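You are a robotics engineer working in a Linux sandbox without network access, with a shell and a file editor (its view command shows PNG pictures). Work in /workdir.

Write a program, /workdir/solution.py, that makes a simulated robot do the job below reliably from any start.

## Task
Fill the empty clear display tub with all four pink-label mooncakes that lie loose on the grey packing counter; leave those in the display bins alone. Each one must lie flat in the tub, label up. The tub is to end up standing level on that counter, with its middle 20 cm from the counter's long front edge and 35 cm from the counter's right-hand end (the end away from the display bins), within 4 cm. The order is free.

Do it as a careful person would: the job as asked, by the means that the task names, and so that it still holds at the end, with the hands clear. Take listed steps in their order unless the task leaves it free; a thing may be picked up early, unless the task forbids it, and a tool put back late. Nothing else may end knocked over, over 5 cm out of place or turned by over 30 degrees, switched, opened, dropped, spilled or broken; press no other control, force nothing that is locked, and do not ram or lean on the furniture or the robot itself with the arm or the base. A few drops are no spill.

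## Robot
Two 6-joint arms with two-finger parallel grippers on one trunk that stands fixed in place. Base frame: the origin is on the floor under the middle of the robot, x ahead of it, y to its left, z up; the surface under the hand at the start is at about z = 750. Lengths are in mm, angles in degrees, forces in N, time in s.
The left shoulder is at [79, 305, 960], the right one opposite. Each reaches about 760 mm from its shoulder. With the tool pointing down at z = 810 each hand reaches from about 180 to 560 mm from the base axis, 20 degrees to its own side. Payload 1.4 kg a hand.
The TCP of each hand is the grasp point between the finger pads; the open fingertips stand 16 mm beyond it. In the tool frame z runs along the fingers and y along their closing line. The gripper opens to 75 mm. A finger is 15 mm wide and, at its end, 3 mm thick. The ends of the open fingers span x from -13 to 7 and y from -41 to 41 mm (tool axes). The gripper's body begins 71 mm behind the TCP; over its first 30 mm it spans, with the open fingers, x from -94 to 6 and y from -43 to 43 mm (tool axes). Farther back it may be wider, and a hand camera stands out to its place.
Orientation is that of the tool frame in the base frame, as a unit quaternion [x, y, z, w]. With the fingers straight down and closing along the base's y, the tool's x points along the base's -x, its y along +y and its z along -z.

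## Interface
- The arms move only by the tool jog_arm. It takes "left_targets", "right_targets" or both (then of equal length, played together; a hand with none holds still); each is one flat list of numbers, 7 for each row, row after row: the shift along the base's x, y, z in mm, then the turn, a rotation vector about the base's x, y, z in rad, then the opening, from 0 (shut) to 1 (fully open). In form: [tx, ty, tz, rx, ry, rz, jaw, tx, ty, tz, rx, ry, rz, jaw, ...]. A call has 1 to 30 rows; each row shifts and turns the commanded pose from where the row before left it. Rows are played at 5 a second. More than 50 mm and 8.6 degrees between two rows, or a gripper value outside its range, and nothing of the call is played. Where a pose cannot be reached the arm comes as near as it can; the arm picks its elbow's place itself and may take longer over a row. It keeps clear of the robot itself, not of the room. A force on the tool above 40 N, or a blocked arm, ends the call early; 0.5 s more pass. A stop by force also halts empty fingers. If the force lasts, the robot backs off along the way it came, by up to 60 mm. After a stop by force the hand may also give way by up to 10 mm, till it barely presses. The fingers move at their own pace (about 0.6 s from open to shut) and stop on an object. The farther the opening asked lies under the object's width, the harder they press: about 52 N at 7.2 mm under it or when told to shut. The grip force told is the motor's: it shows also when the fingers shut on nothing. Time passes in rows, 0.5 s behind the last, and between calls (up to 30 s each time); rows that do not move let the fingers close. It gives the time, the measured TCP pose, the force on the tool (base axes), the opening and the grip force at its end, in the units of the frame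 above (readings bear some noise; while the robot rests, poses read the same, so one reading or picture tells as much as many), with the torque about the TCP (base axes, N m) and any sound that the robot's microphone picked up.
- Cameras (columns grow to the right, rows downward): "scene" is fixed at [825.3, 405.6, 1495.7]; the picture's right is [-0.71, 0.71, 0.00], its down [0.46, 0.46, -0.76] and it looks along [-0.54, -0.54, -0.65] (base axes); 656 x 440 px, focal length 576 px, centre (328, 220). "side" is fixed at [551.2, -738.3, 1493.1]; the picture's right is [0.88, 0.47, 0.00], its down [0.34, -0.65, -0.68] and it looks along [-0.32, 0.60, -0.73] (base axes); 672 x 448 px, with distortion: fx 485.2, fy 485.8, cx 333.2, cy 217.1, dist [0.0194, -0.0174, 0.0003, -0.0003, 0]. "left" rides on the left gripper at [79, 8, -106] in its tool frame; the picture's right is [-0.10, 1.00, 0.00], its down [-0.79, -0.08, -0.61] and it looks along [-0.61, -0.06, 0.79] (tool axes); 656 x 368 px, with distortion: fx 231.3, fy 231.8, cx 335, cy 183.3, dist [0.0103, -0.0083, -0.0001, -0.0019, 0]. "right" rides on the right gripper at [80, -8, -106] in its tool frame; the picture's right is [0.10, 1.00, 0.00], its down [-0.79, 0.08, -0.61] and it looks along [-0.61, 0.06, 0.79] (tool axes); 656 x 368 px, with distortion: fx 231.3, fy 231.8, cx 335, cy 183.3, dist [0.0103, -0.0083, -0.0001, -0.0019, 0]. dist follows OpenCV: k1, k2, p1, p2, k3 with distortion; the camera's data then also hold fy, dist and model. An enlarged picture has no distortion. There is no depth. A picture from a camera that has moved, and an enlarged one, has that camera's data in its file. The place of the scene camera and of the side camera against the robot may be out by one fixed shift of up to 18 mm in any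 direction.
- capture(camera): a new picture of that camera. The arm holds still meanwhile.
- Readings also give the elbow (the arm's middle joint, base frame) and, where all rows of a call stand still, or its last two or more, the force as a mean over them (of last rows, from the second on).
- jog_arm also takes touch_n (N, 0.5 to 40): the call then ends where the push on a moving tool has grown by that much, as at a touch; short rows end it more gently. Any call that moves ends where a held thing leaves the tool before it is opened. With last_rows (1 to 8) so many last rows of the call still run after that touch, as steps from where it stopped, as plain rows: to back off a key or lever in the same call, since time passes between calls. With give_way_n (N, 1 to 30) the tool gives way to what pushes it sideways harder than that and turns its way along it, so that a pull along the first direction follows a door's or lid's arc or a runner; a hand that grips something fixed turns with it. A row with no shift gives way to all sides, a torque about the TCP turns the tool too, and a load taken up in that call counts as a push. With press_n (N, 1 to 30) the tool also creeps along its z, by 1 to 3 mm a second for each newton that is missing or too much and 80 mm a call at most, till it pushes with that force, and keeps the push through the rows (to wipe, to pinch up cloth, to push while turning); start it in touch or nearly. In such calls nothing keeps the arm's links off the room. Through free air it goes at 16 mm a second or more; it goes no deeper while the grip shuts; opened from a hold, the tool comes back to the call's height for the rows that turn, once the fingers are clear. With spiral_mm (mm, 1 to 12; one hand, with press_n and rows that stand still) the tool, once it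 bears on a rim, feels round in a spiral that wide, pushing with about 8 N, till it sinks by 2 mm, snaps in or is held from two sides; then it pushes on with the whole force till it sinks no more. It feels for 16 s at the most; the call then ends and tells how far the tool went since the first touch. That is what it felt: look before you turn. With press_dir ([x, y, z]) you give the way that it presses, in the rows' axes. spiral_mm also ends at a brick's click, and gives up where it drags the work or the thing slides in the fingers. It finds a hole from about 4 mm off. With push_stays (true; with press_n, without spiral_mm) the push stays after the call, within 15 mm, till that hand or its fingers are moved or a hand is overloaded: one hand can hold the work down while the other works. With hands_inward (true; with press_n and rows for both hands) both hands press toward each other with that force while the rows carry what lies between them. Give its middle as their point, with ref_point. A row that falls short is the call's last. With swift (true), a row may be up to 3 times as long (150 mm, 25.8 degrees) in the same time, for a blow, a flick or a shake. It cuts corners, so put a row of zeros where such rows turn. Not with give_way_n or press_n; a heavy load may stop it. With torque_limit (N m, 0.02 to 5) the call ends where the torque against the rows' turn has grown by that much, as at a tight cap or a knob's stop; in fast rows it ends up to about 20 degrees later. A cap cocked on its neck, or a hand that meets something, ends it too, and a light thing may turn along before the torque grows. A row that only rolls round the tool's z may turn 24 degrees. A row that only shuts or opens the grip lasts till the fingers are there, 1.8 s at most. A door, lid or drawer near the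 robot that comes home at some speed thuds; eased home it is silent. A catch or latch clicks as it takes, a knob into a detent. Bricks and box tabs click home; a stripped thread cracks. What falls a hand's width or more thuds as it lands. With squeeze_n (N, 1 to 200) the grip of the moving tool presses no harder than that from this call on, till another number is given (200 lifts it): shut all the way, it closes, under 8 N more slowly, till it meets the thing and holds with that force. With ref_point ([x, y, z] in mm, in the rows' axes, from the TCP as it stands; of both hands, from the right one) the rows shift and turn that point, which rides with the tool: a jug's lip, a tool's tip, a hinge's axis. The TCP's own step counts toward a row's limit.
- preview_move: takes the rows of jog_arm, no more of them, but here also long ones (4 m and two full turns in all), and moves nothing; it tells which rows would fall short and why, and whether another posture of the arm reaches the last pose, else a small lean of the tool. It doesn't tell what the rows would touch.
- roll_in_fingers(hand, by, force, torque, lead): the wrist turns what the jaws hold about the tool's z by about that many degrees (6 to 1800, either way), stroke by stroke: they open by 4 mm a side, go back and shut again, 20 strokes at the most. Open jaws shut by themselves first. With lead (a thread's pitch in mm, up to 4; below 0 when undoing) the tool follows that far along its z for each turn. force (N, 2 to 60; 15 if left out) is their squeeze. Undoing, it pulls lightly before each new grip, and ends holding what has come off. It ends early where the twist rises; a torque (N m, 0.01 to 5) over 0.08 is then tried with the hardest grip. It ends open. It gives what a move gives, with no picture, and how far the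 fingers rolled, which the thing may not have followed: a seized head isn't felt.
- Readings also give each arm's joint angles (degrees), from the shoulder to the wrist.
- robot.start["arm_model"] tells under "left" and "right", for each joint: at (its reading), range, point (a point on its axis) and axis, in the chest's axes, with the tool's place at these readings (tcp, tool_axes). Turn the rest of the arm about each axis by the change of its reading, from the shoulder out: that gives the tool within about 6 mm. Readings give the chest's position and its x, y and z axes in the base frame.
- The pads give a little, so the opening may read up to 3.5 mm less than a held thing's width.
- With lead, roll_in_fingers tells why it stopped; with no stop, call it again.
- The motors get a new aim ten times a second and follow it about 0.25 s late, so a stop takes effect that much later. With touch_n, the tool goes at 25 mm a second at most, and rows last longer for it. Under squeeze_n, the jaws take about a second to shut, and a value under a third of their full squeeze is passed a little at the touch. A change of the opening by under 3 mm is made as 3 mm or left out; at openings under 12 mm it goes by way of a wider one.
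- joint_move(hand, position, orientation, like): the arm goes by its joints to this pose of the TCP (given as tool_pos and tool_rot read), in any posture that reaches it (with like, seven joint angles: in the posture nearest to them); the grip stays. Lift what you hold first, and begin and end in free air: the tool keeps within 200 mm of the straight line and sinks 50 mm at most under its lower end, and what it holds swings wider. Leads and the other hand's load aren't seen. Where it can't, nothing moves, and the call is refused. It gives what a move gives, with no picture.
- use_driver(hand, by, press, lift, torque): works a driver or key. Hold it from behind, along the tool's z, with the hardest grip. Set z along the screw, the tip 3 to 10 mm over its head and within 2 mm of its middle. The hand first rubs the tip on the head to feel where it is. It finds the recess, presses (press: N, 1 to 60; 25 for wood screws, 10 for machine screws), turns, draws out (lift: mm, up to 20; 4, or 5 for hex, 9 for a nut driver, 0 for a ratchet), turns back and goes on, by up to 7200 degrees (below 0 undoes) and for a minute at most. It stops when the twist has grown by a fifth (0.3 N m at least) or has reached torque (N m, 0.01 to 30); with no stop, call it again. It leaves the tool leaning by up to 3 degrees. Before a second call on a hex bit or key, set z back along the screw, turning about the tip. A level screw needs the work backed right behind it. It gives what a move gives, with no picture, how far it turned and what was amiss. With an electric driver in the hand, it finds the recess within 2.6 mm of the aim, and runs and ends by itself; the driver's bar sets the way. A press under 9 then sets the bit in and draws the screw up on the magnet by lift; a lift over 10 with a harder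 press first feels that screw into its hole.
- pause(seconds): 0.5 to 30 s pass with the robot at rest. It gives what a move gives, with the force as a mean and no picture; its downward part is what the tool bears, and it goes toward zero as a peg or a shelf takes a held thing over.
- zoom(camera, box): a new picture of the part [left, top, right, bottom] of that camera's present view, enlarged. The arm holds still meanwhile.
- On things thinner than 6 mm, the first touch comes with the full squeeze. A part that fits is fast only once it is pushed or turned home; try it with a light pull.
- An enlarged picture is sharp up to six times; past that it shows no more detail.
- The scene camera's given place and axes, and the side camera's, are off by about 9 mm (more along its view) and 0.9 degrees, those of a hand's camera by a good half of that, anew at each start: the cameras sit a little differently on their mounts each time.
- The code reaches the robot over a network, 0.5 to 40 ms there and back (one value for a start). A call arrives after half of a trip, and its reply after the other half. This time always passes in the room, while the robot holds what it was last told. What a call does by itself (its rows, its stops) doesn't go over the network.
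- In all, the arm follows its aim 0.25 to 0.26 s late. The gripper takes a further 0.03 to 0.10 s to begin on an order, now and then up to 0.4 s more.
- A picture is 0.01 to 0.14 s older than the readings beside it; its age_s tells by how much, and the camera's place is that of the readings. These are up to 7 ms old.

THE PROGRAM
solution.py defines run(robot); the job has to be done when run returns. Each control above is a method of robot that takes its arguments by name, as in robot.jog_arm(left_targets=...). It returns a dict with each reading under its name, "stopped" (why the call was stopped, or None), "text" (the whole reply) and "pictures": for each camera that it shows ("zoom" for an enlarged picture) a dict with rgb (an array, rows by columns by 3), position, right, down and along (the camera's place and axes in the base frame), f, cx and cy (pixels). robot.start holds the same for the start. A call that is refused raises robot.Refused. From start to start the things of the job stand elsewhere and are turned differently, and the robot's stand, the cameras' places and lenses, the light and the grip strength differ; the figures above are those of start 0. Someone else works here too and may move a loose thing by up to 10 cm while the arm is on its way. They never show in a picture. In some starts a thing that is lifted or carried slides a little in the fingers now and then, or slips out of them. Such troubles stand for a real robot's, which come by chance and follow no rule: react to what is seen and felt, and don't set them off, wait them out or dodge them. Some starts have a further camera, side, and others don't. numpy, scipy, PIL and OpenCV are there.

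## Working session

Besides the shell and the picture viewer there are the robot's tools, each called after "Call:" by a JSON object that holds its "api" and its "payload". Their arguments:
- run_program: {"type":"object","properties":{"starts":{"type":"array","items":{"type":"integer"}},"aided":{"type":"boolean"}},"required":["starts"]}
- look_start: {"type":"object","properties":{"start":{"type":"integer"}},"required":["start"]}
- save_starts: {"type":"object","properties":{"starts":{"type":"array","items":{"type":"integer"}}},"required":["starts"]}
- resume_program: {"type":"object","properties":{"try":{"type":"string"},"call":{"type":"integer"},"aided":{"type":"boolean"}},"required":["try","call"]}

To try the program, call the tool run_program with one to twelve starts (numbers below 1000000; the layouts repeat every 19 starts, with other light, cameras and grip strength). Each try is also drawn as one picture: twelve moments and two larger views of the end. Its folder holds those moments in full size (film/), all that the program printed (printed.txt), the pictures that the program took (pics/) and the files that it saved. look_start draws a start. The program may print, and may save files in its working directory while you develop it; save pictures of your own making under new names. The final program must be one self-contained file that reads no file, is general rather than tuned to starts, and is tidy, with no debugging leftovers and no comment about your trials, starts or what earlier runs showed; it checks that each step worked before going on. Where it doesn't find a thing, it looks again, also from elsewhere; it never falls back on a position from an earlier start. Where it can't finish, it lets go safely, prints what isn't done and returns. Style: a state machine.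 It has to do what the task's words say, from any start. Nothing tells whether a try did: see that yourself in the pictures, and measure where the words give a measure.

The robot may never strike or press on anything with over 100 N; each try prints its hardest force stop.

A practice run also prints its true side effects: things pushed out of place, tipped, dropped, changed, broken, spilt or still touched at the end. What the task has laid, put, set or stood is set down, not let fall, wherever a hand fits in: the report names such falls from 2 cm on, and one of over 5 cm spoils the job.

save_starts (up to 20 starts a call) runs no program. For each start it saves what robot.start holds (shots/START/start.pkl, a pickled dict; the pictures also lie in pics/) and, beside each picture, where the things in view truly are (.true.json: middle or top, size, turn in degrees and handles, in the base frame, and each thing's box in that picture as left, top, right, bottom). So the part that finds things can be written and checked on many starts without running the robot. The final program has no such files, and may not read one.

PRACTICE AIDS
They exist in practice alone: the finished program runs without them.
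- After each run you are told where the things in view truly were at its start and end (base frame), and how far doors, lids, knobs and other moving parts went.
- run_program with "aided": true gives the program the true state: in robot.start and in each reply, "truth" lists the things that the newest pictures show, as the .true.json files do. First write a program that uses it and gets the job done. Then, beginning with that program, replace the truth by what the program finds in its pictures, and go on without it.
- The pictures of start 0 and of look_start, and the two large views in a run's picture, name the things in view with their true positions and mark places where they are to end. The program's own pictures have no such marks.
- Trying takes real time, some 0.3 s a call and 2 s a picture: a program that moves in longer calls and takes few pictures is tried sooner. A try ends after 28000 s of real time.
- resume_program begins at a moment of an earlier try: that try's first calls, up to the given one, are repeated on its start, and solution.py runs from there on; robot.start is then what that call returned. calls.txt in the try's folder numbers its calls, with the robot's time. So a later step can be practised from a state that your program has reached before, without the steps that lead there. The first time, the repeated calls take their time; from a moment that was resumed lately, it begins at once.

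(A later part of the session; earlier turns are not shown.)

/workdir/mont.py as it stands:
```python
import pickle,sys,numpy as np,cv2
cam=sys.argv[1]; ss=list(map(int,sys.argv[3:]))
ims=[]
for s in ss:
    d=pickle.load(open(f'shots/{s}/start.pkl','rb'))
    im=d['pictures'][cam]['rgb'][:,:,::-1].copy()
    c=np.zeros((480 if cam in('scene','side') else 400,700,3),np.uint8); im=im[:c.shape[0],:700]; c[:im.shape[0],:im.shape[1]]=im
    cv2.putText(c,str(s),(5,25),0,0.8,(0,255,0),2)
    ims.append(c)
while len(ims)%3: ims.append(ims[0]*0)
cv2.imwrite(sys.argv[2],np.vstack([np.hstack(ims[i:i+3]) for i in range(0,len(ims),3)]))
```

View /workdir/tmp/m1.png

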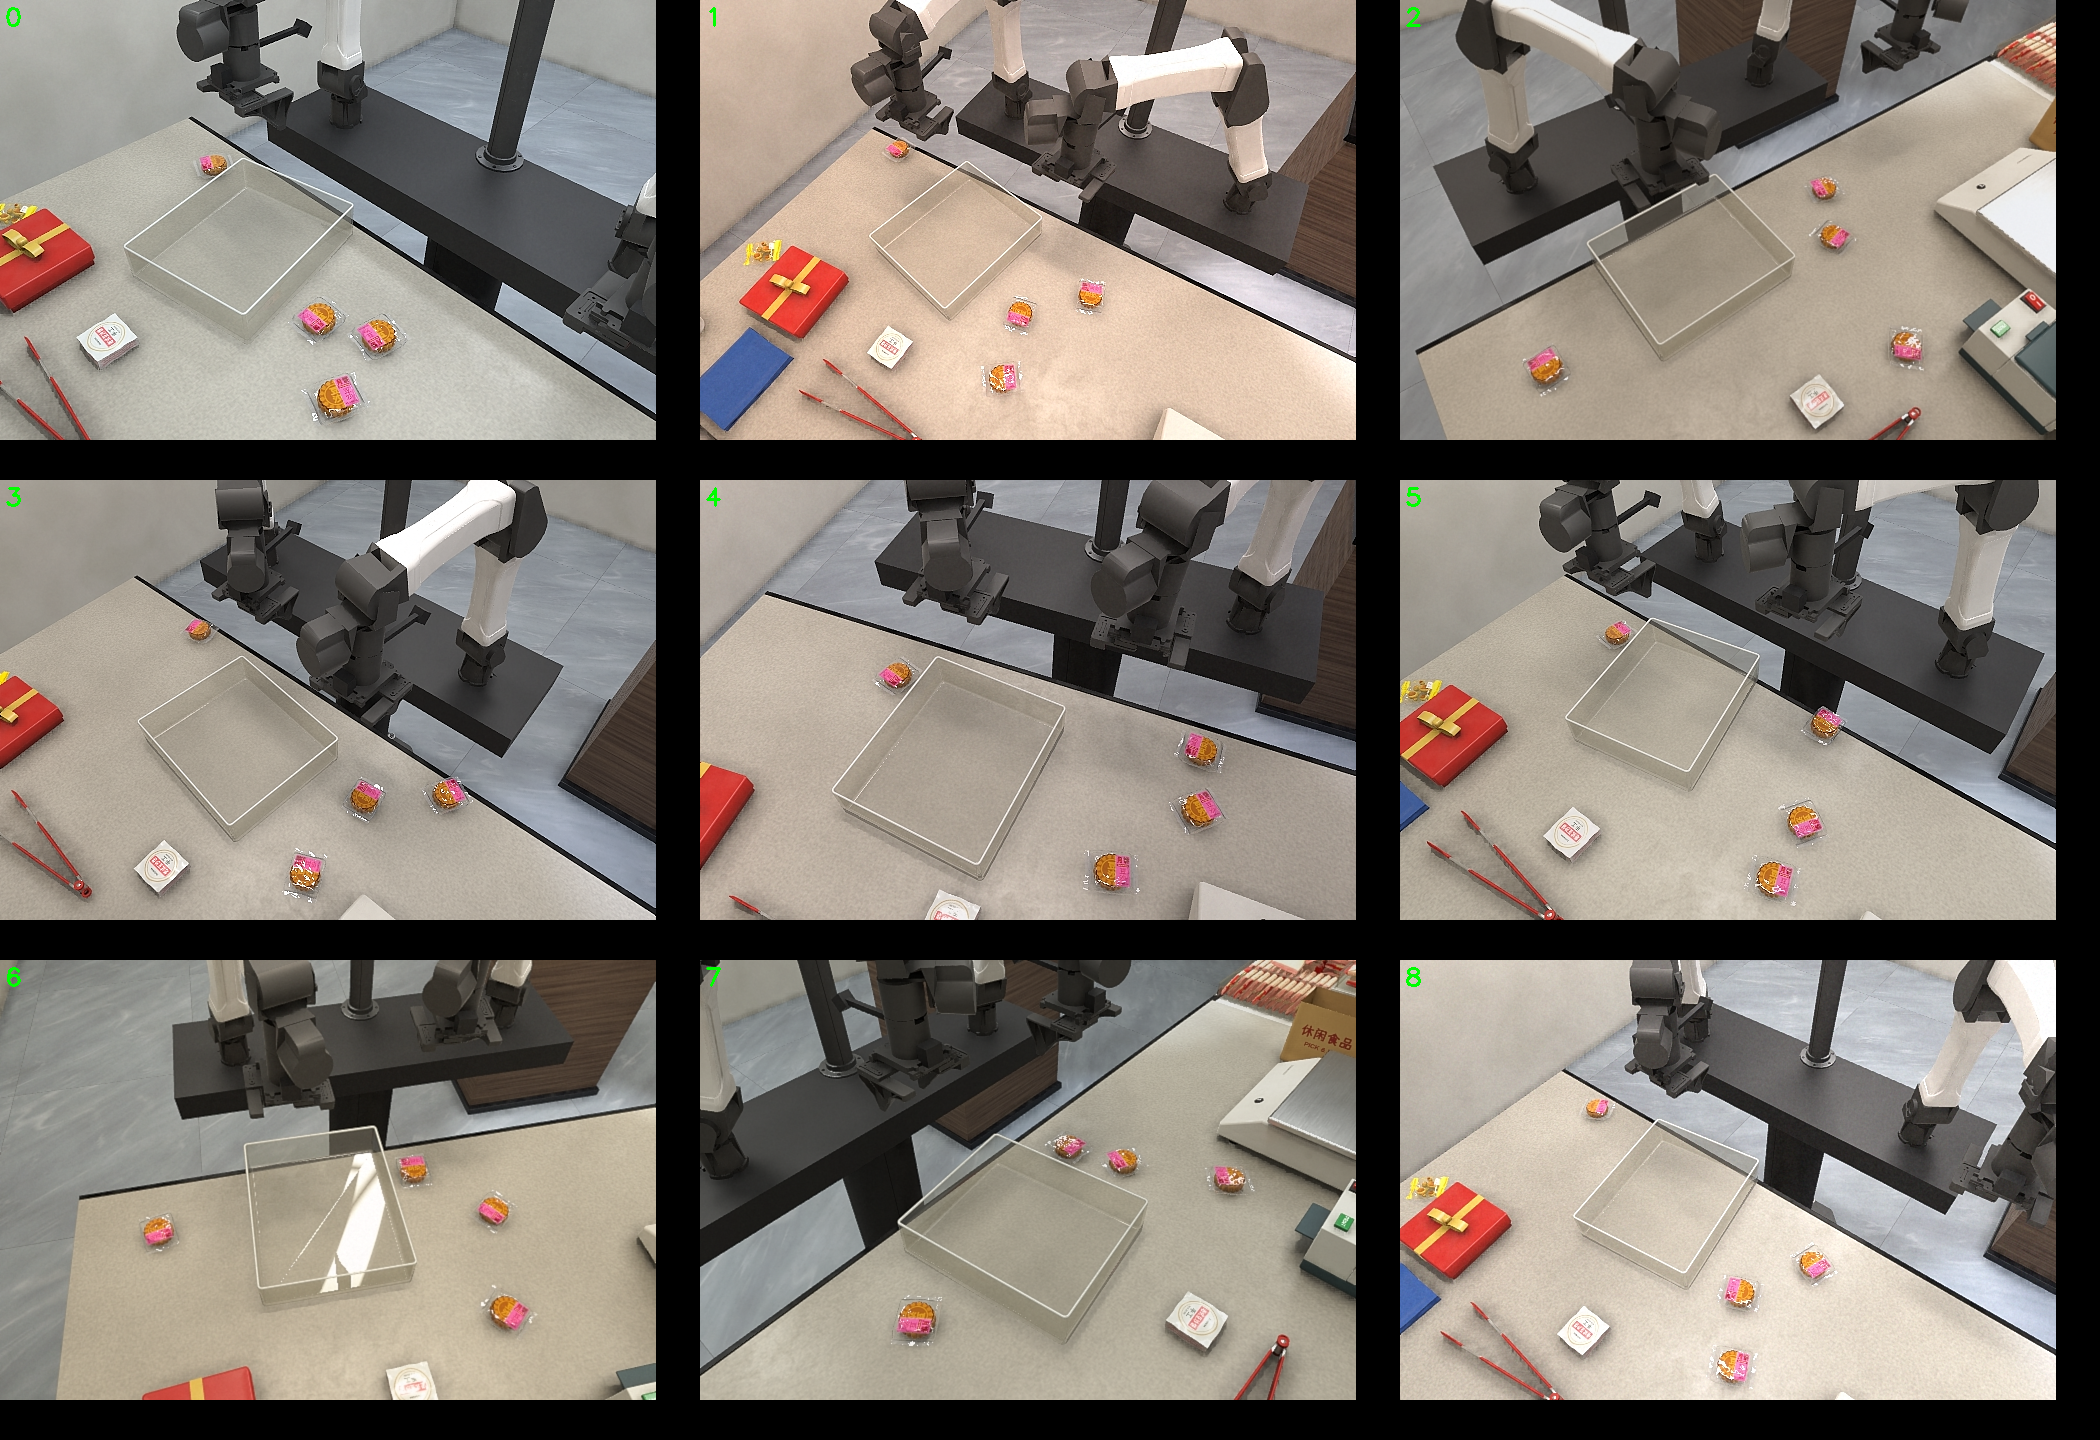

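View /workdir/tmp/m2.png

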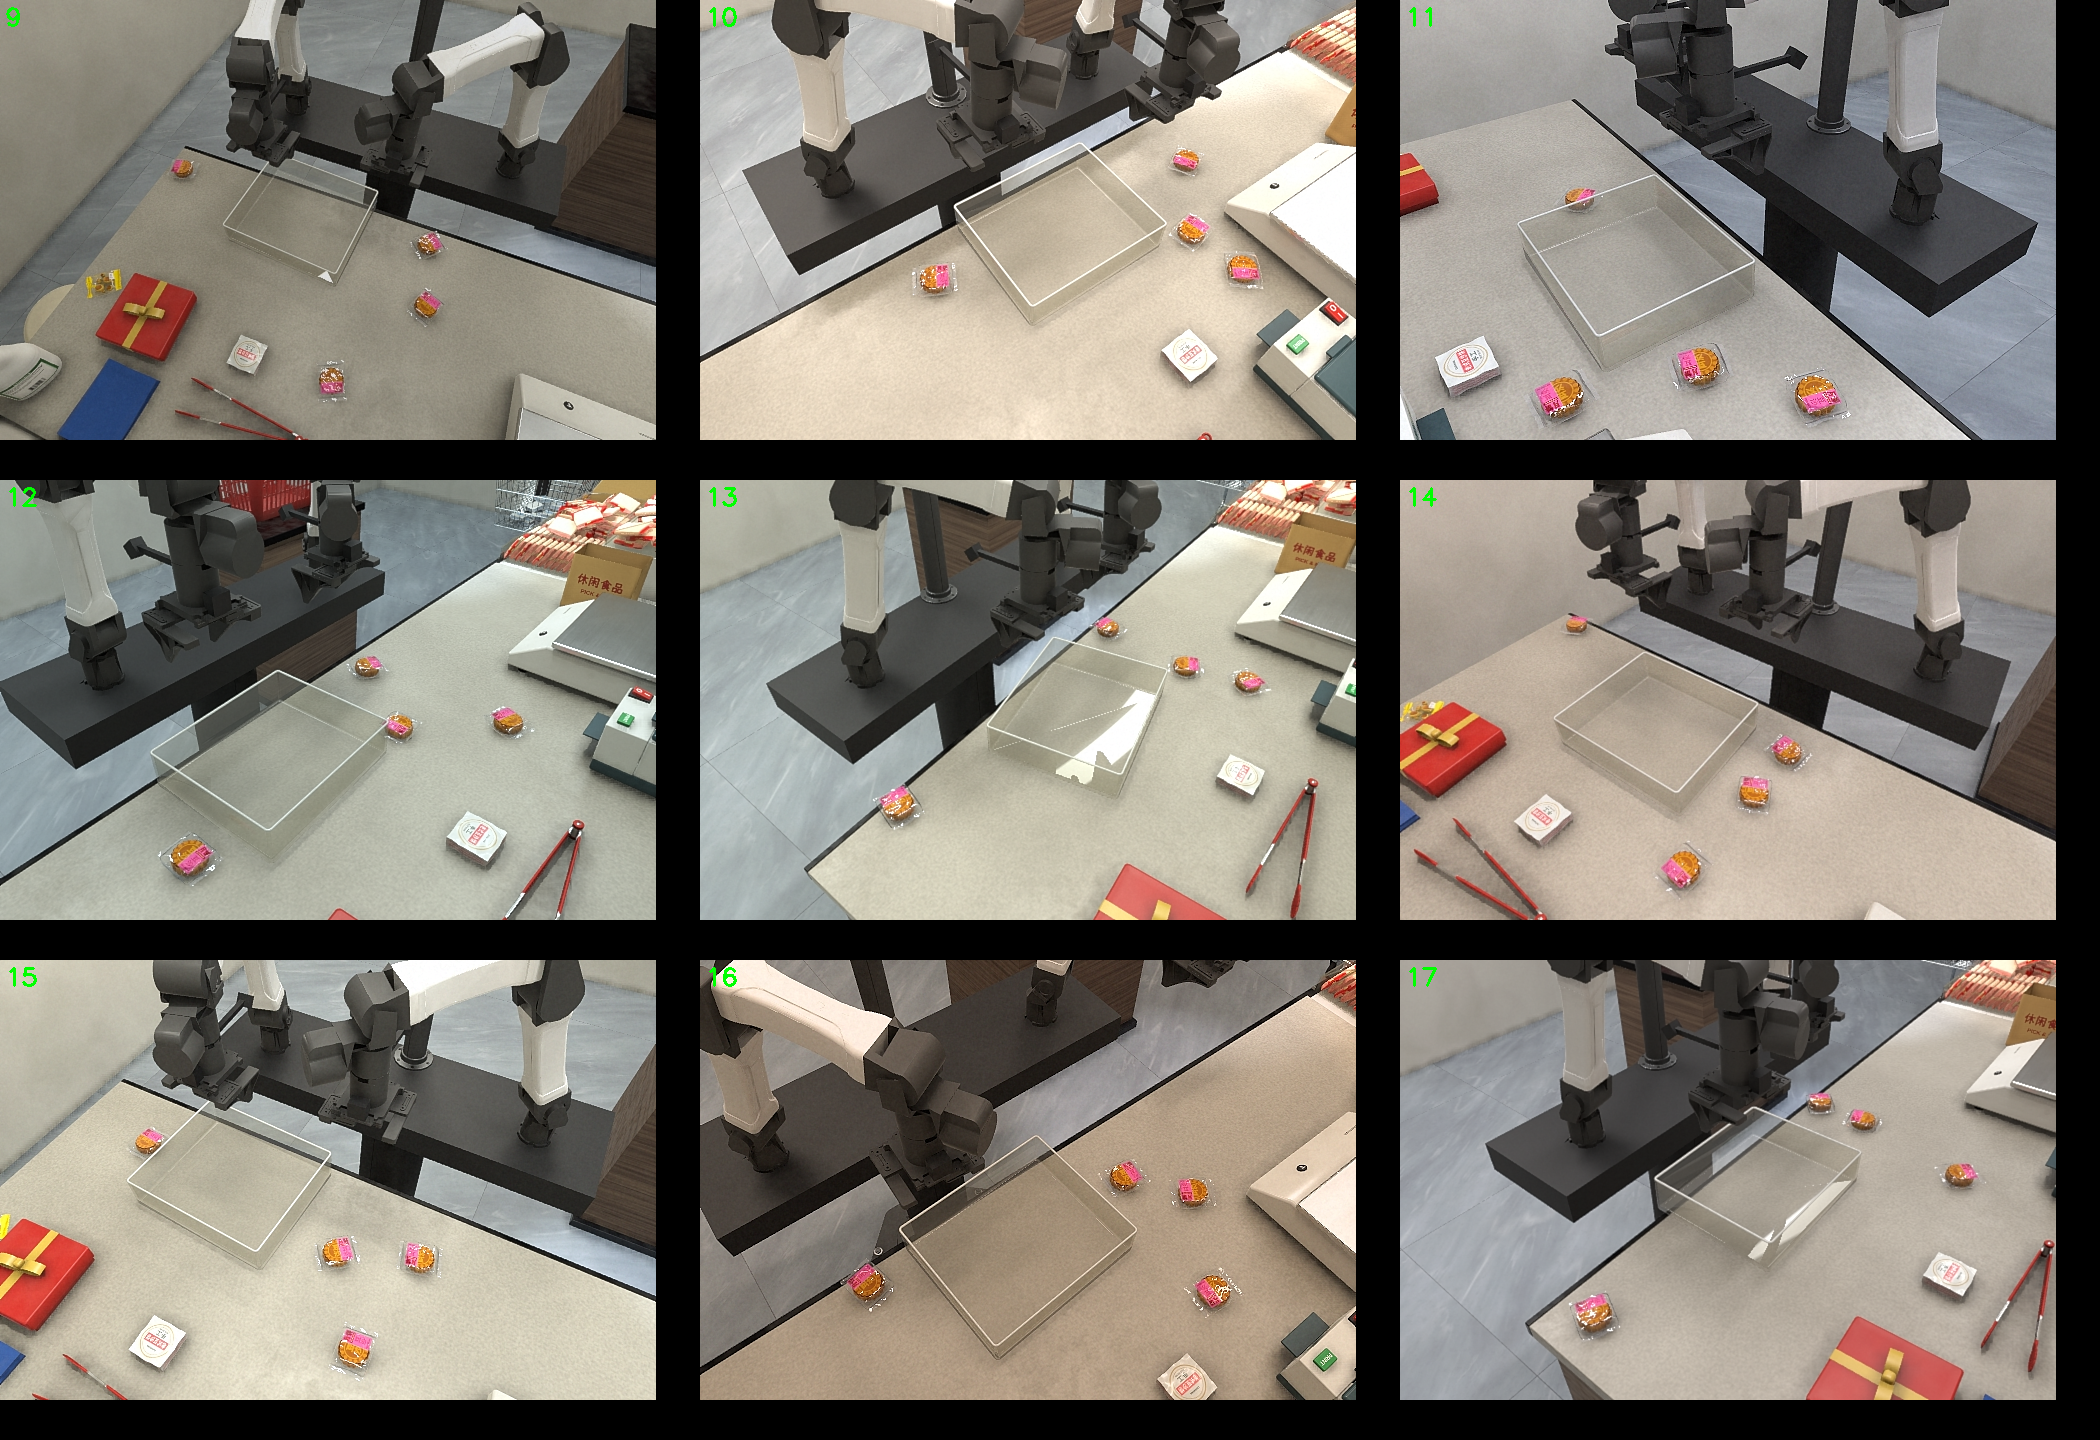

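```bash
cd /workdir; python3 mont.py side tmp/m1.png 0 1 2 3 4 5 6 7 8; python3 mont.py right tmp/m2.png 0 1 2 3 4 5 6 7 8
```

```text
(no output)
```

View /workdir/tmp/m1.png

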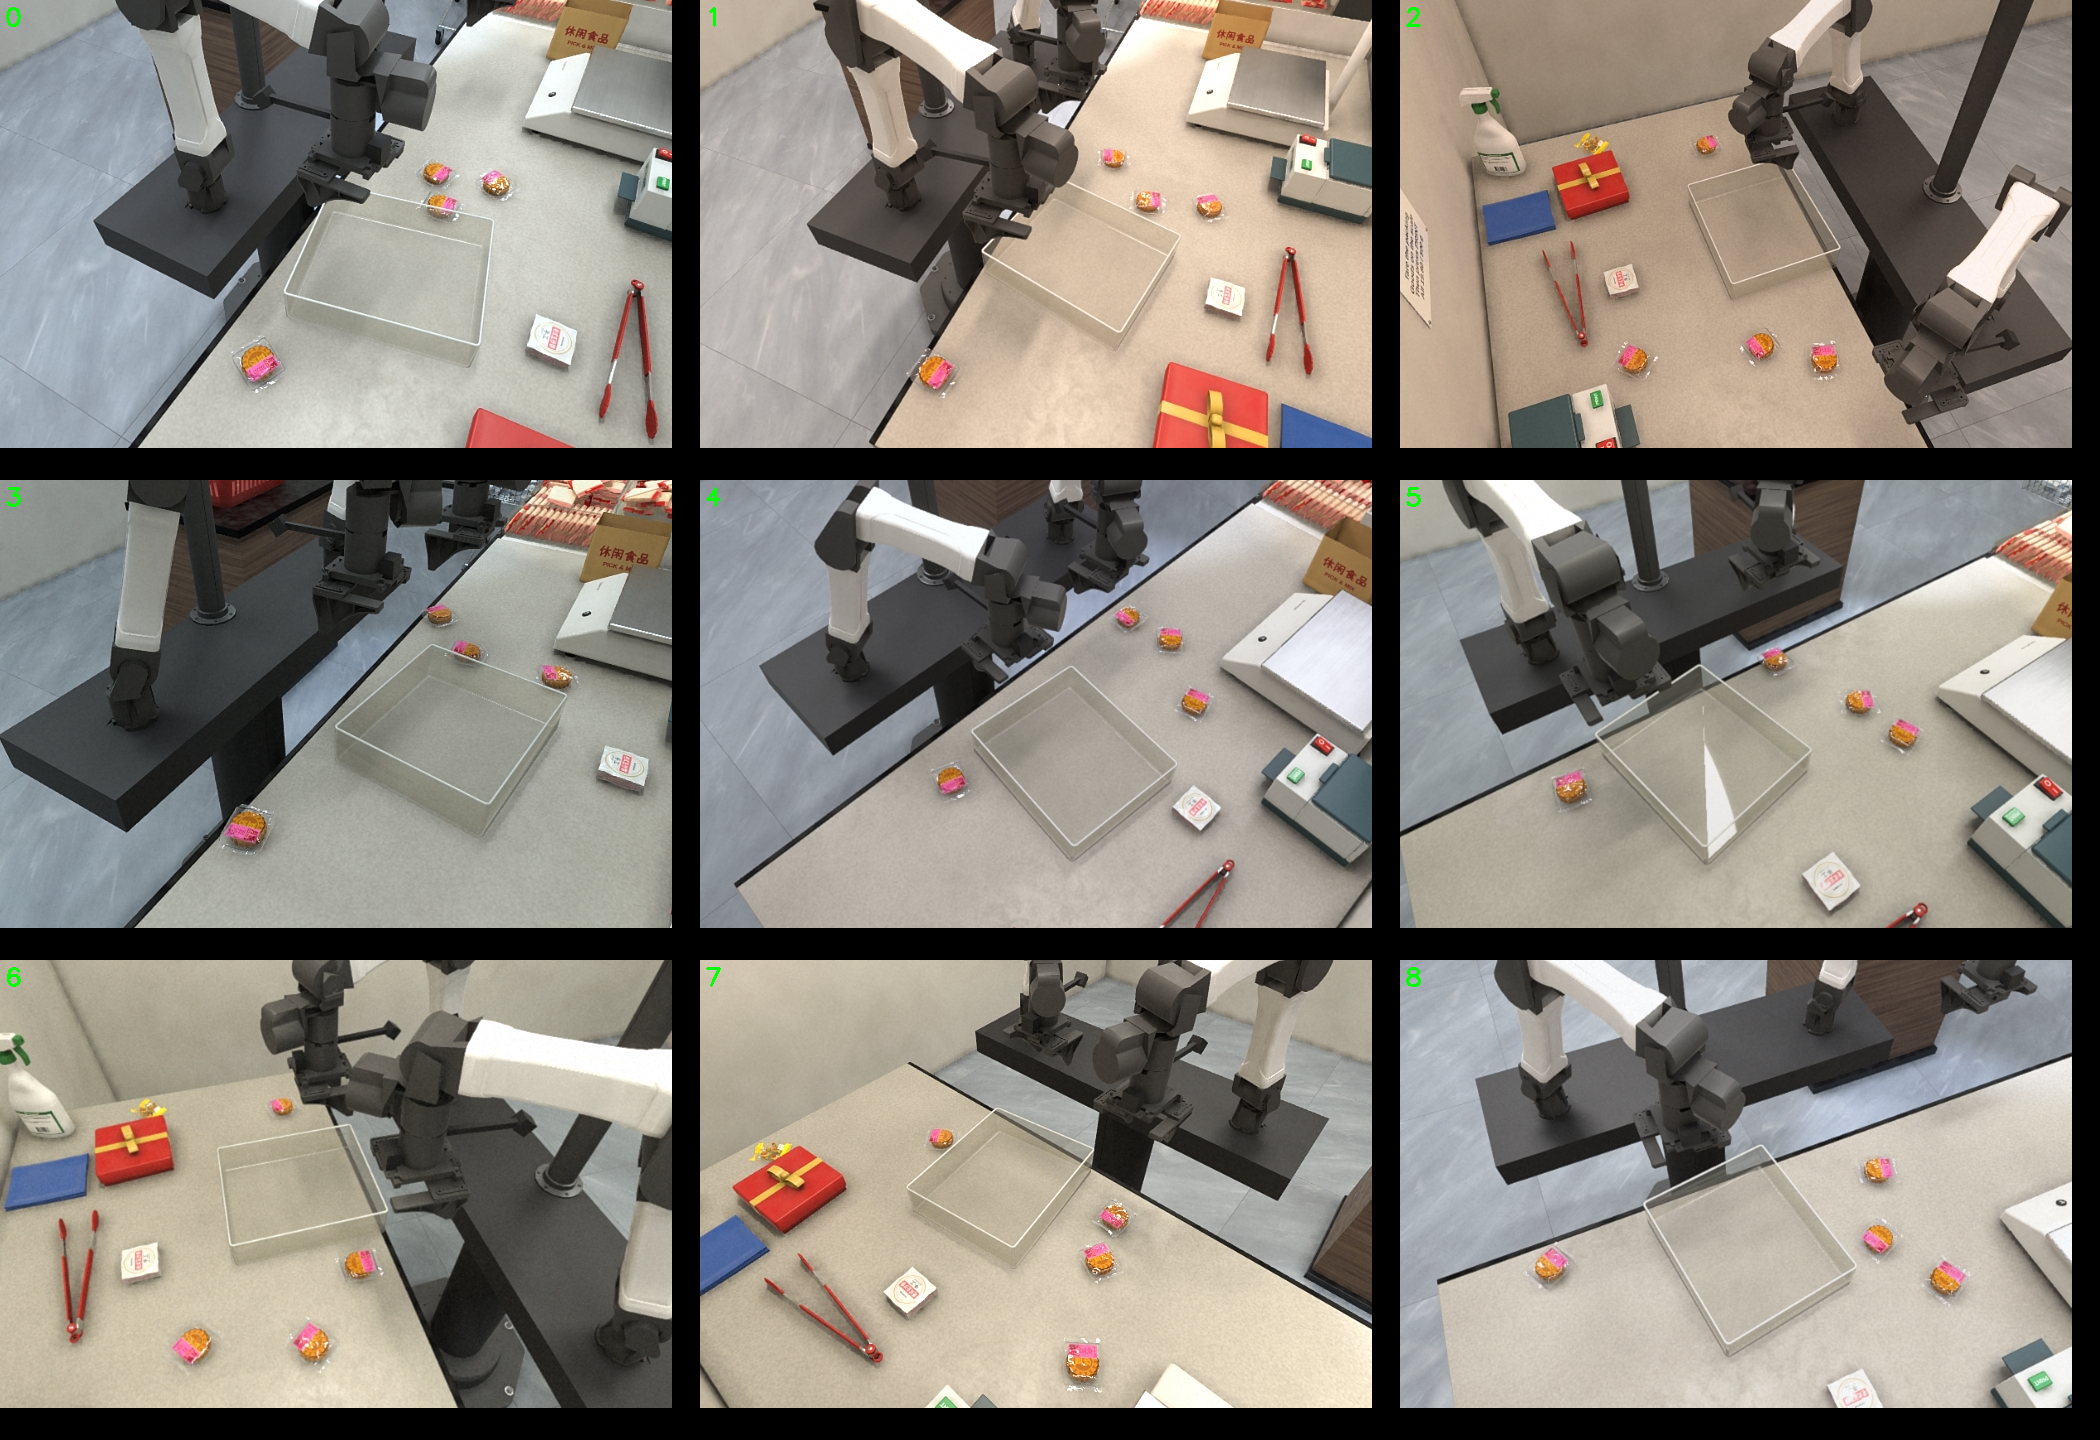

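View /workdir/tmp/m2.png

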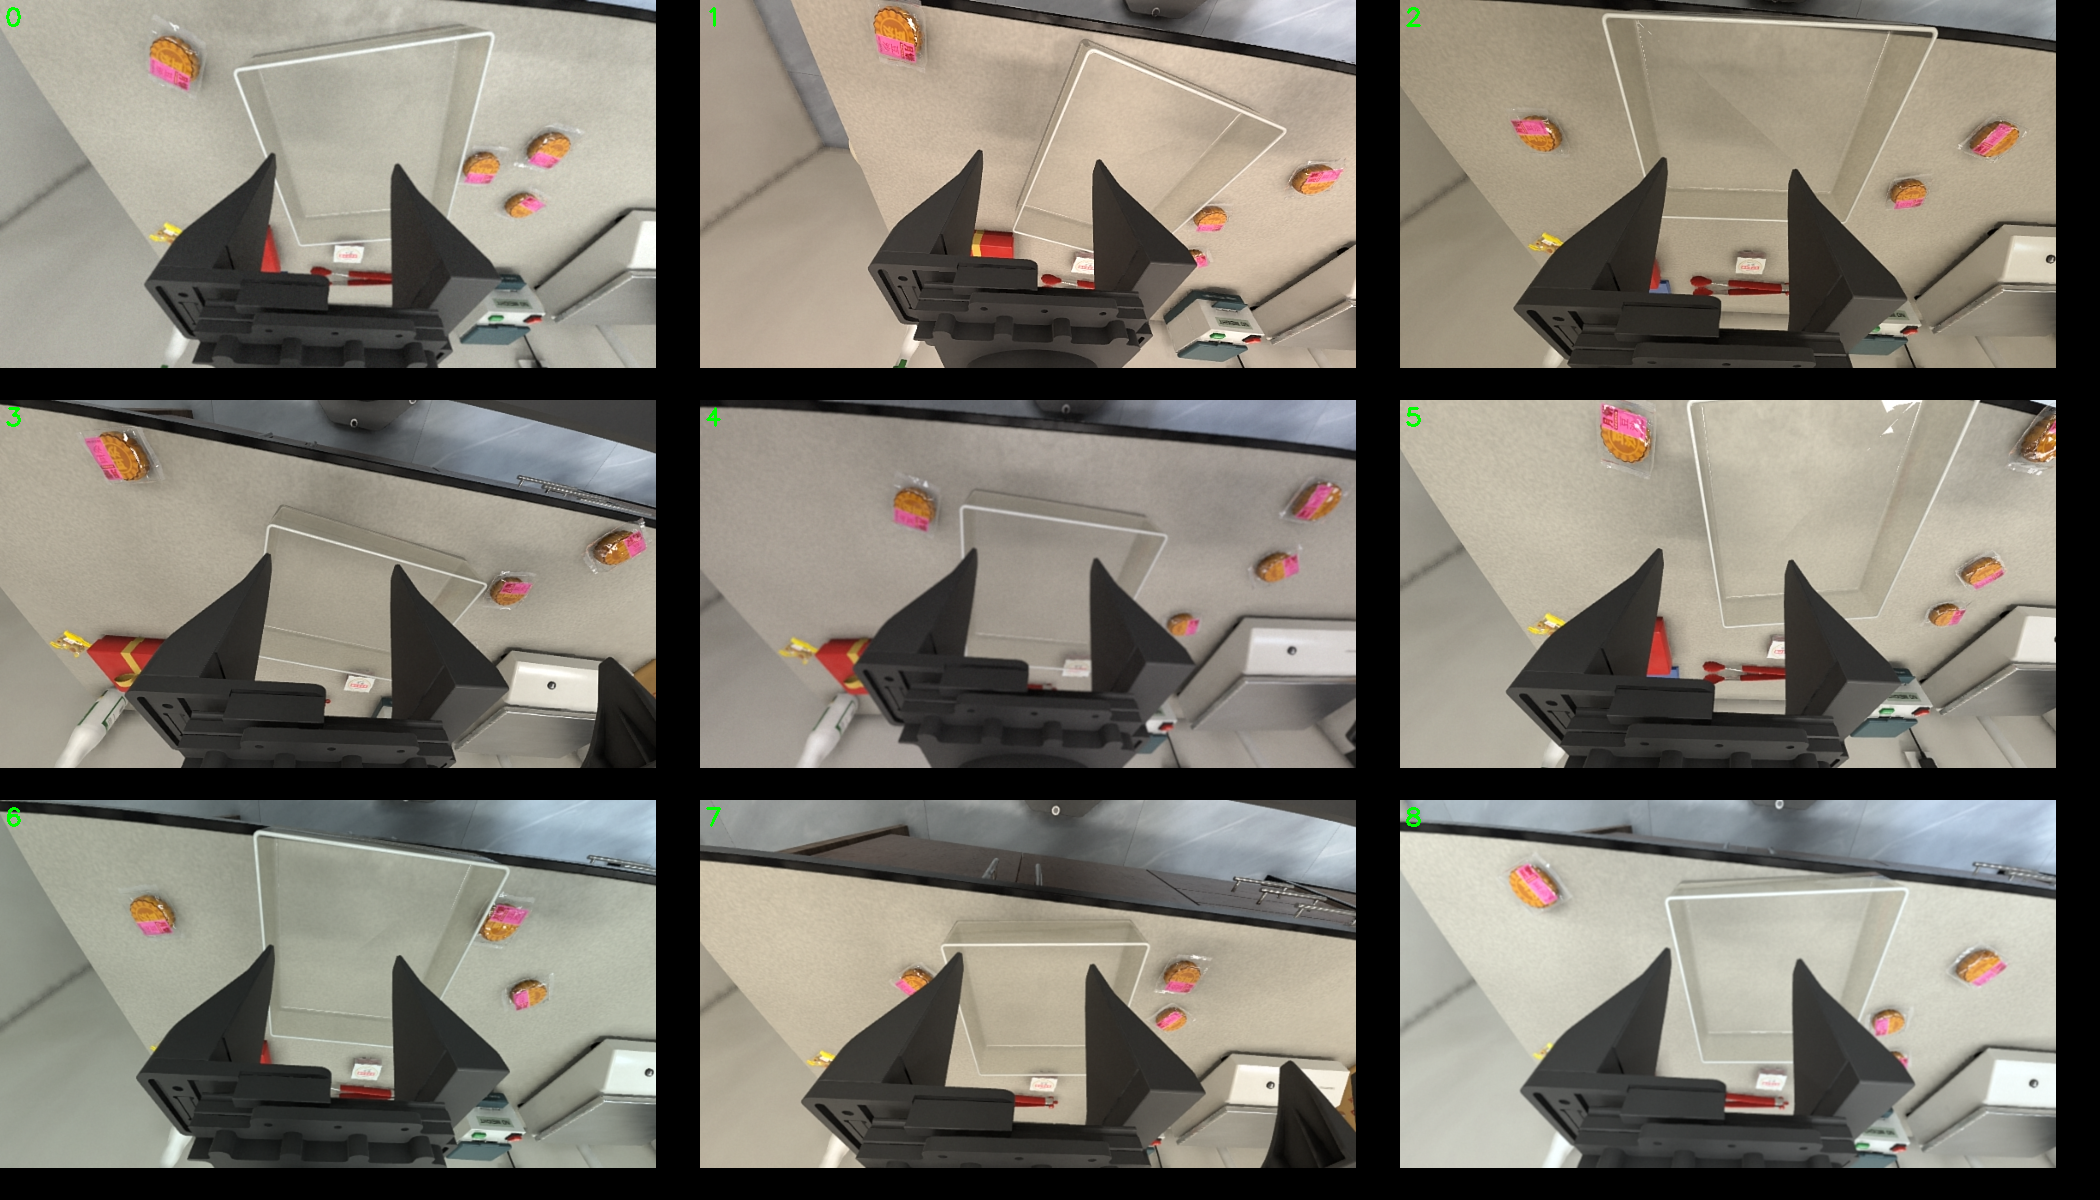

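Call:
{"api": "look_start", "payload": {"start": 2}}

```text
clock: 0.0
left_tool_pos: [276.8, 448.1, 980.0]
left_tool_rot: [-0.002, 1.0, 0.006, 0.0]
left_contact_force: [0.8, 0.7, -0.4]
left_moment: [0.01, 0.02, 0.0]
left_width: 75.1
left_gripper_force: 0.0
left_joint angles: [-29.3, 5.8, 0.0, 98.5, 75.4, 90.6, -29.1]
left_elbow: [101.0, 322.9, 1223.0]
right_tool_pos: [306.8, -128.4, 981.5]
right_tool_rot: [-0.002, 1.0, 0.004, 0.0]
right_contact_force: [-0.4, -0.8, -0.2]
right_moment: [0.02, 0.01, 0.02]
right_width: 75.1
right_gripper_force: 0.1
right_joint angles: [30.4, 14.2, 0.0, 88.2, 77.4, 89.6, 30.2]
right_elbow: [132.9, -257.2, 1216.1]
chest position: [-0.1, 0.2, 960.0]
chest axes: [[1.0, -0.0002, 0.0], [0.0002, 1.0, 0.0], [0.0, 0.0, 1.0]]
pictures: runs/002_start2/pics/000_scene.png, runs/002_start2/pics/000_right.png, runs/002_start2/pics/000_left.png, runs/002_start2/pics/000_side.png
```

View /workdir/runs/002_start2/pics/000_scene.png

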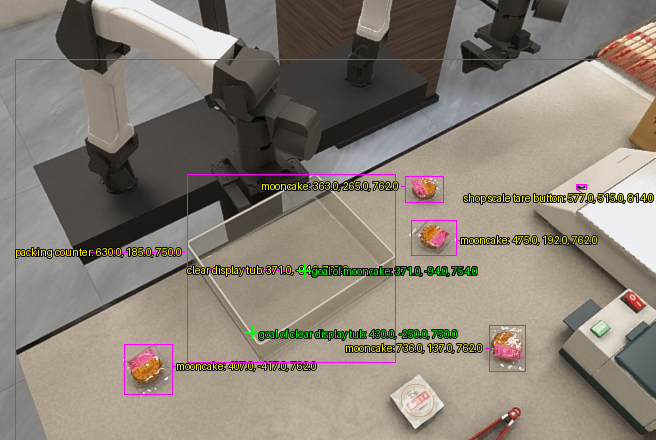

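```bash
cd /workdir; python3 -c "
import pickle,numpy as np
np.set_printoptions(precision=3,suppress=True)
from scipy.spatial.transform import Rotation as R
for s in range(19):
    d=pickle.load(open(f'shots/{s}/start.pkl','rb'))
    for h in ['left','right']:
        p=d['pictures'][h]; Rt=R.from_quat(d[h+'_tool_rot']).as_matrix()
        print(s,h,Rt.T@(p['position']-d[h+'_tool_pos']),Rt.T@p['along'],Rt.T@p['right'],p['f'],p['cx'],p['cy'],d[h+'_tool_rot'])
    print('   side',d['pictures']['side']['position'],d['pictures']['side']['f'])
"
```

```text
0 left [  79.473    7.645 -106.773] [-0.608 -0.057  0.792] [-0.096  0.995 -0.002] 231.3 335.0 183.3 [-0.003, 1.0, 0.005, -0.001]
0 right [  80.2     -7.847 -106.666] [-0.608  0.061  0.791] [ 0.099  0.995 -0.001] 231.3 335.0 183.3 [0.0, 1.0, 0.004, 0.0]
   side [ 551.2 -738.3 1493.1] 485.2
1 left [  79.547    7.791 -106.608] [-0.609 -0.061  0.791] [-0.099  0.995  0.001] 231.3 335.0 183.3 [0.002, 1.0, 0.001, 0.007]
1 right [  79.664   -7.211 -106.564] [-0.609  0.058  0.791] [0.097 0.995 0.001] 231.3 335.0 183.3 [-0.004, 1.0, 0.004, 0.0]
   side [ 566.  -794.6 1548.3] 453.8
2 left [  79.072    7.897 -106.715] [-0.608 -0.06   0.791] [-0.097  0.995  0.   ] 231.3 335.0 183.3 [-0.002, 1.0, 0.006, 0.0]
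2 right [  78.931   -7.229 -106.963] [-0.609  0.059  0.791] [0.098 0.995 0.   ] 231.3 335.0 183.3 [-0.002, 1.0, 0.004, 0.0]
   side [ 706.8  731.1 1952.6] 610.6
3 left [  79.713    8.013 -106.625] [-0.609 -0.059  0.791] [-0.097  0.995 -0.001] 231.3 335.0 183.3 [0.0, 1.0, 0.001, -0.001]
3 right [  79.431   -7.116 -106.678] [-0.61  0.06  0.79] [ 0.097  0.995 -0.   ] 231.3 335.0 183.3 [-0.002, 1.0, 0.005, 0.0]
   side [ 641.4 -703.4 1401.8] 550.8
4 left [  79.647    7.641 -106.58 ] [-0.61 -0.06  0.79] [-0.097  0.995  0.   ] 231.3 335.0 183.3 [0.003, 1.0, 0.001, -0.007]
4 right [  79.231   -8.604 -106.296] [-0.61   0.061  0.79 ] [ 0.098  0.995 -0.001] 231.3 335.0 183.3 [-0.001, 1.0, 0.003, -0.001]
   side [ 878.8 -565.2 1839.5] 610.6
5 left [  79.432    7.947 -106.855] [-0.609 -0.063  0.791] [-0.1    0.995  0.002] 231.3 335.0 183.3 [-0.001, 1.0, -0.001, 0.004]
5 right [  79.4     -6.858 -107.043] [-0.609  0.057  0.791] [0.096 0.996 0.002] 231.3 335.0 183.3 [0.0, 1.0, 0.003, 0.0]
   side [ 855.6 -364.  1532. ] 462.4
6 left [  79.496    7.781 -106.279] [-0.61  -0.059  0.79 ] [-0.097  0.995 -0.001] 231.3 335.0 183.3 [0.002, 1.0, 0.0, 0.003]
6 right [  78.671   -7.818 -106.706] [-0.608  0.061  0.791] [ 0.097  0.995 -0.002] 231.3 335.0 183.3 [0.001, 1.0, 0.003, 0.001]
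   side [ 531.9  411.7 1508.1] 433.0
7 left [  79.3    7.9 -106.4] [-0.61 -0.06  0.79] [-0.098  0.995  0.   ] 231.3 335.0 183.3 [0.0, 1.0, 0.0, 0.0]
7 right [  79.104   -8.289 -106.729] [-0.61   0.06   0.791] [ 0.096  0.995 -0.001] 231.3 335.0 183.3 [-0.001, 1.0, 0.004, 0.001]
   side [ 921.6  437.1 1484.4] 442.9
8 left [  79.66     7.444 -106.533] [-0.608 -0.059  0.792] [-0.098  0.995 -0.001] 231.3 335.0 183.3 [-0.003, 1.0, 0.005, 0.0]
8 right [  79.931   -8.187 -106.61 ] [-0.609  0.06   0.791] [0.098 0.995 0.   ] 231.3 335.0 183.3 [-0.001, 1.0, 0.004, -0.001]
   side [ 879.9 -244.4 1705.2] 549.9
9 left [  79.37     7.606 -106.497] [-0.61  -0.058  0.79 ] [-0.097  0.995 -0.002] 231.3 335.0 183.3 [0.003, 1.0, 0.006, -0.002]
9 right [  78.714   -7.745 -106.808] [-0.609  0.06   0.791] [ 0.097  0.995 -0.   ] 231.3 335.0 183.3 [0.0, 1.0, 0.004, -0.001]
   side [ 862.5 -488.3 1704.6] 579.3
10 left [  79.56     7.909 -106.36 ] [-0.61  -0.061  0.79 ] [-0.098  0.995  0.001] 231.3 335.0 183.3 [-0.001, 1.0, 0.004, 0.002]
10 right [  79.18    -8.451 -106.707] [-0.609  0.06   0.791] [ 0.097  0.995 -0.001] 231.3 335.0 183.3 [-0.001, 1.0, 0.007, 0.003]
   side [-578.7  809.6 2020.9] 610.6
11 left [  79.18     7.966 -106.581] [-0.607 -0.06   0.792] [-0.097  0.995  0.001] 231.3 335.0 183.3 [0.001, 1.0, -0.006, 0.003]
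11 right [  79.292   -7.982 -106.978] [-0.609  0.06   0.791] [ 0.097  0.995 -0.   ] 231.3 335.0 183.3 [-0.002, 1.0, 0.0, 0.003]
   side [ 644.3 -666.4 1399.3] 539.6
12 left [  79.468    7.854 -106.933] [-0.608 -0.058  0.792] [-0.097  0.995 -0.001] 231.3 335.0 183.3 [0.002, 1.0, -0.002, 0.005]
12 right [  79.071   -7.705 -106.723] [-0.607  0.062  0.792] [ 0.099  0.995 -0.002] 231.3 335.0 183.3 [0.001, 1.0, 0.004, 0.001]
   side [ 414.5  628.4 1401.5] 516.4
13 left [  79.446    7.869 -106.558] [-0.609 -0.059  0.791] [-0.097  0.995 -0.001] 231.3 335.0 183.3 [0.002, 1.0, -0.001, -0.001]
13 right [  78.845   -8.187 -106.855] [-0.609  0.06   0.791] [ 0.097  0.995 -0.001] 231.3 335.0 183.3 [-0.001, 1.0, 0.004, -0.002]
   side [  138.7 -1171.1  1537.1] 610.6
14 left [  79.68     7.467 -106.656] [-0.608 -0.06   0.792] [-0.1    0.995 -0.001] 231.3 335.0 183.3 [0.002, 1.0, -0.001, 0.004]
14 right [  80.097   -7.408 -106.402] [-0.609  0.059  0.791] [0.096 0.995 0.   ] 231.3 335.0 183.3 [0.001, 1.0, 0.004, -0.001]
   side [  796.8 -1176.7  1609.5] 610.6
15 left [  79.482    7.88  -106.539] [-0.609 -0.061  0.791] [-0.098  0.995  0.001] 231.3 335.0 183.3 [0.002, 1.0, 0.0, 0.004]
15 right [  79.987   -6.96  -106.804] [-0.609  0.06   0.791] [ 0.096  0.995 -0.001] 231.3 335.0 183.3 [0.0, 1.0, 0.003, 0.001]
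   side [ 837.5 -390.4 1617.5] 600.9
16 left [  79.3      7.992 -106.499] [-0.607 -0.061  0.792] [-0.099  0.995  0.001] 231.3 335.0 183.3 [0.0, 1.0, 0.007, 0.0]
16 right [  79.017   -7.892 -106.267] [-0.609  0.06   0.791] [ 0.096  0.995 -0.001] 231.3 335.0 183.3 [-0.001, 1.0, 0.004, 0.0]
   side [ 775.   475.7 1664.7] 520.4
17 left [  79.909    7.519 -106.481] [-0.61  -0.059  0.79 ] [-0.096  0.995 -0.001] 231.3 335.0 183.3 [0.003, 1.0, 0.0, 0.003]
17 right [  80.204   -8.398 -107.013] [-0.608  0.061  0.791] [ 0.097  0.995 -0.002] 231.3 335.0 183.3 [-0.001, 1.0, 0.003, 0.001]
   side [ 718.6  432.3 1582.2] 436.7
18 left [  79.289    7.709 -106.663] [-0.609 -0.059  0.791] [-0.098  0.995 -0.001] 231.3 335.0 183.3 [-0.005, 1.0, 0.001, 0.003]
18 right [  79.158   -7.869 -106.674] [-0.61   0.059  0.79 ] [ 0.094  0.996 -0.001] 231.3 335.0 183.3 [-0.002, 1.0, 0.001, 0.006]
   side [ 610.1  582.3 1447.4] 479.3
```

```bash
cd /workdir; mkdir -p dev; cat > dev/exp_base.py <<'E'
import numpy as np, pickle, cv2
from scipy.spatial.transform import Rotation as Rot
np.set_printoptions(precision=1, suppress=True, linewidth=200)
DOWN=np.array([[-1,0,0],[0,1,0],[0,0,-1.]])
def ori(yaw,tilt=0):
    return Rot.from_euler('z',yaw,degrees=True).as_matrix()@Rot.from_euler('y',-tilt,degrees=True).as_matrix()@DOWN
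class X:
    def __init__(s,robot):
        s.r=robot; s.last=robot.start; s.log=[]
        s.cp={h:np.array(robot.start[h+'_tool_pos'],float) for h in('left','right')}
        s.cR={h:Rot.from_quat(robot.start[h+'_tool_rot']).as_matrix() for h in('left','right')}
        s.jaw={'left':1,'right':1}
        s.log.append(('start',robot.start))
    def pos(s,h): return np.array(s.last[h+'_tool_pos'])
    def rot(s,h): return Rot.from_quat(s.last[h+'_tool_rot']).as_matrix()
    def show(s,h,tag=''):
        d=s.last
        print(tag,h,'t',d['clock'],'cmd',s.cp[h],'err',s.pos(h)-s.cp[h],'rerr',np.degrees(Rot.from_matrix(s.rot(h)@s.cR[h].T).as_rotvec()),'F',d[h+'_contact_force'],'w',d[h+'_width'],d[h+'_gripper_force'],'stop',d['stopped'],'q',d[h+'_joint angles'])
    def go(s,h,p=None,R=None,jaw=None,step=30,still=0,tag='',**kw):
        p=s.cp[h] if p is None else np.array(p,float); R=s.cR[h] if R is None else R
        if jaw is not None: s.jaw[h]=jaw
        dp=p-s.cp[h]; rv=Rot.from_matrix(R@s.cR[h].T).as_rotvec()
        n=int(max(1,np.ceil(np.linalg.norm(dp)/step),np.ceil(np.degrees(np.linalg.norm(rv))/7)))
        rows=[[*(dp/n),*(rv/n),s.jaw[h]]]*n+[[0]*6+[s.jaw[h]]]*still
        while rows:
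            s.last=s.r.jog_arm(**{h+'_targets':[float(v) for r in rows[:30] for v in r]},**kw); rows=rows[30:]
            if s.last['stopped']: break
        s.cp[h]=p; s.cR[h]=R
        s.show(h,tag); s.log.append((tag,s.last))
        return s.last
    def cap(s,c,tag=''):
        d=s.r.capture(camera=c); s.log.append((tag,d)); return d
    def save(s): pickle.dump(s.log,open('log.pkl','wb'))
def things(d,name): return [t for t in d['truth'] if t['name']==name and 'centre' in t]
E
cat dev/exp_base.py > solution.py; cat >> solution.py <<'E'
def run(robot):
    x=X(robot); h='right'
    print(type(robot.start['truth']), robot.start['truth'])
    c=np.array([278,-479,762.])
    d=x.go(h,[278,-479,900],ori(-26))
    print(d['text']); print(d.keys(), d['pictures'].keys())
    x.go(h,still=3)
    x.go(h,still=3)
    d=x.cap(h); print(d['text'],d.keys())
    x.go(h,[278,-479,850]); x.cap(h)
    x.go(h,[278,-479,815]); x.cap(h)
    d=robot.zoom(camera=h,box=[230,60,440,230]); print(d['text'])
    d=robot.zoom(camera='side',box=[200,320,320,400]); print(d['text'])
    for i in range(3): x.go(h,x.cp[h]+[2,0,0])
    for i in range(6): x.go(h,x.cp[h]+[-2,0,0])
    for i in range(3): x.go(h,x.cp[h]+[2,0,0])
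    print(robot.preview_move(right_targets=[400,0,0,0,0,0,1])['text'])
    x.save()
E
```

```text
(no output)
```

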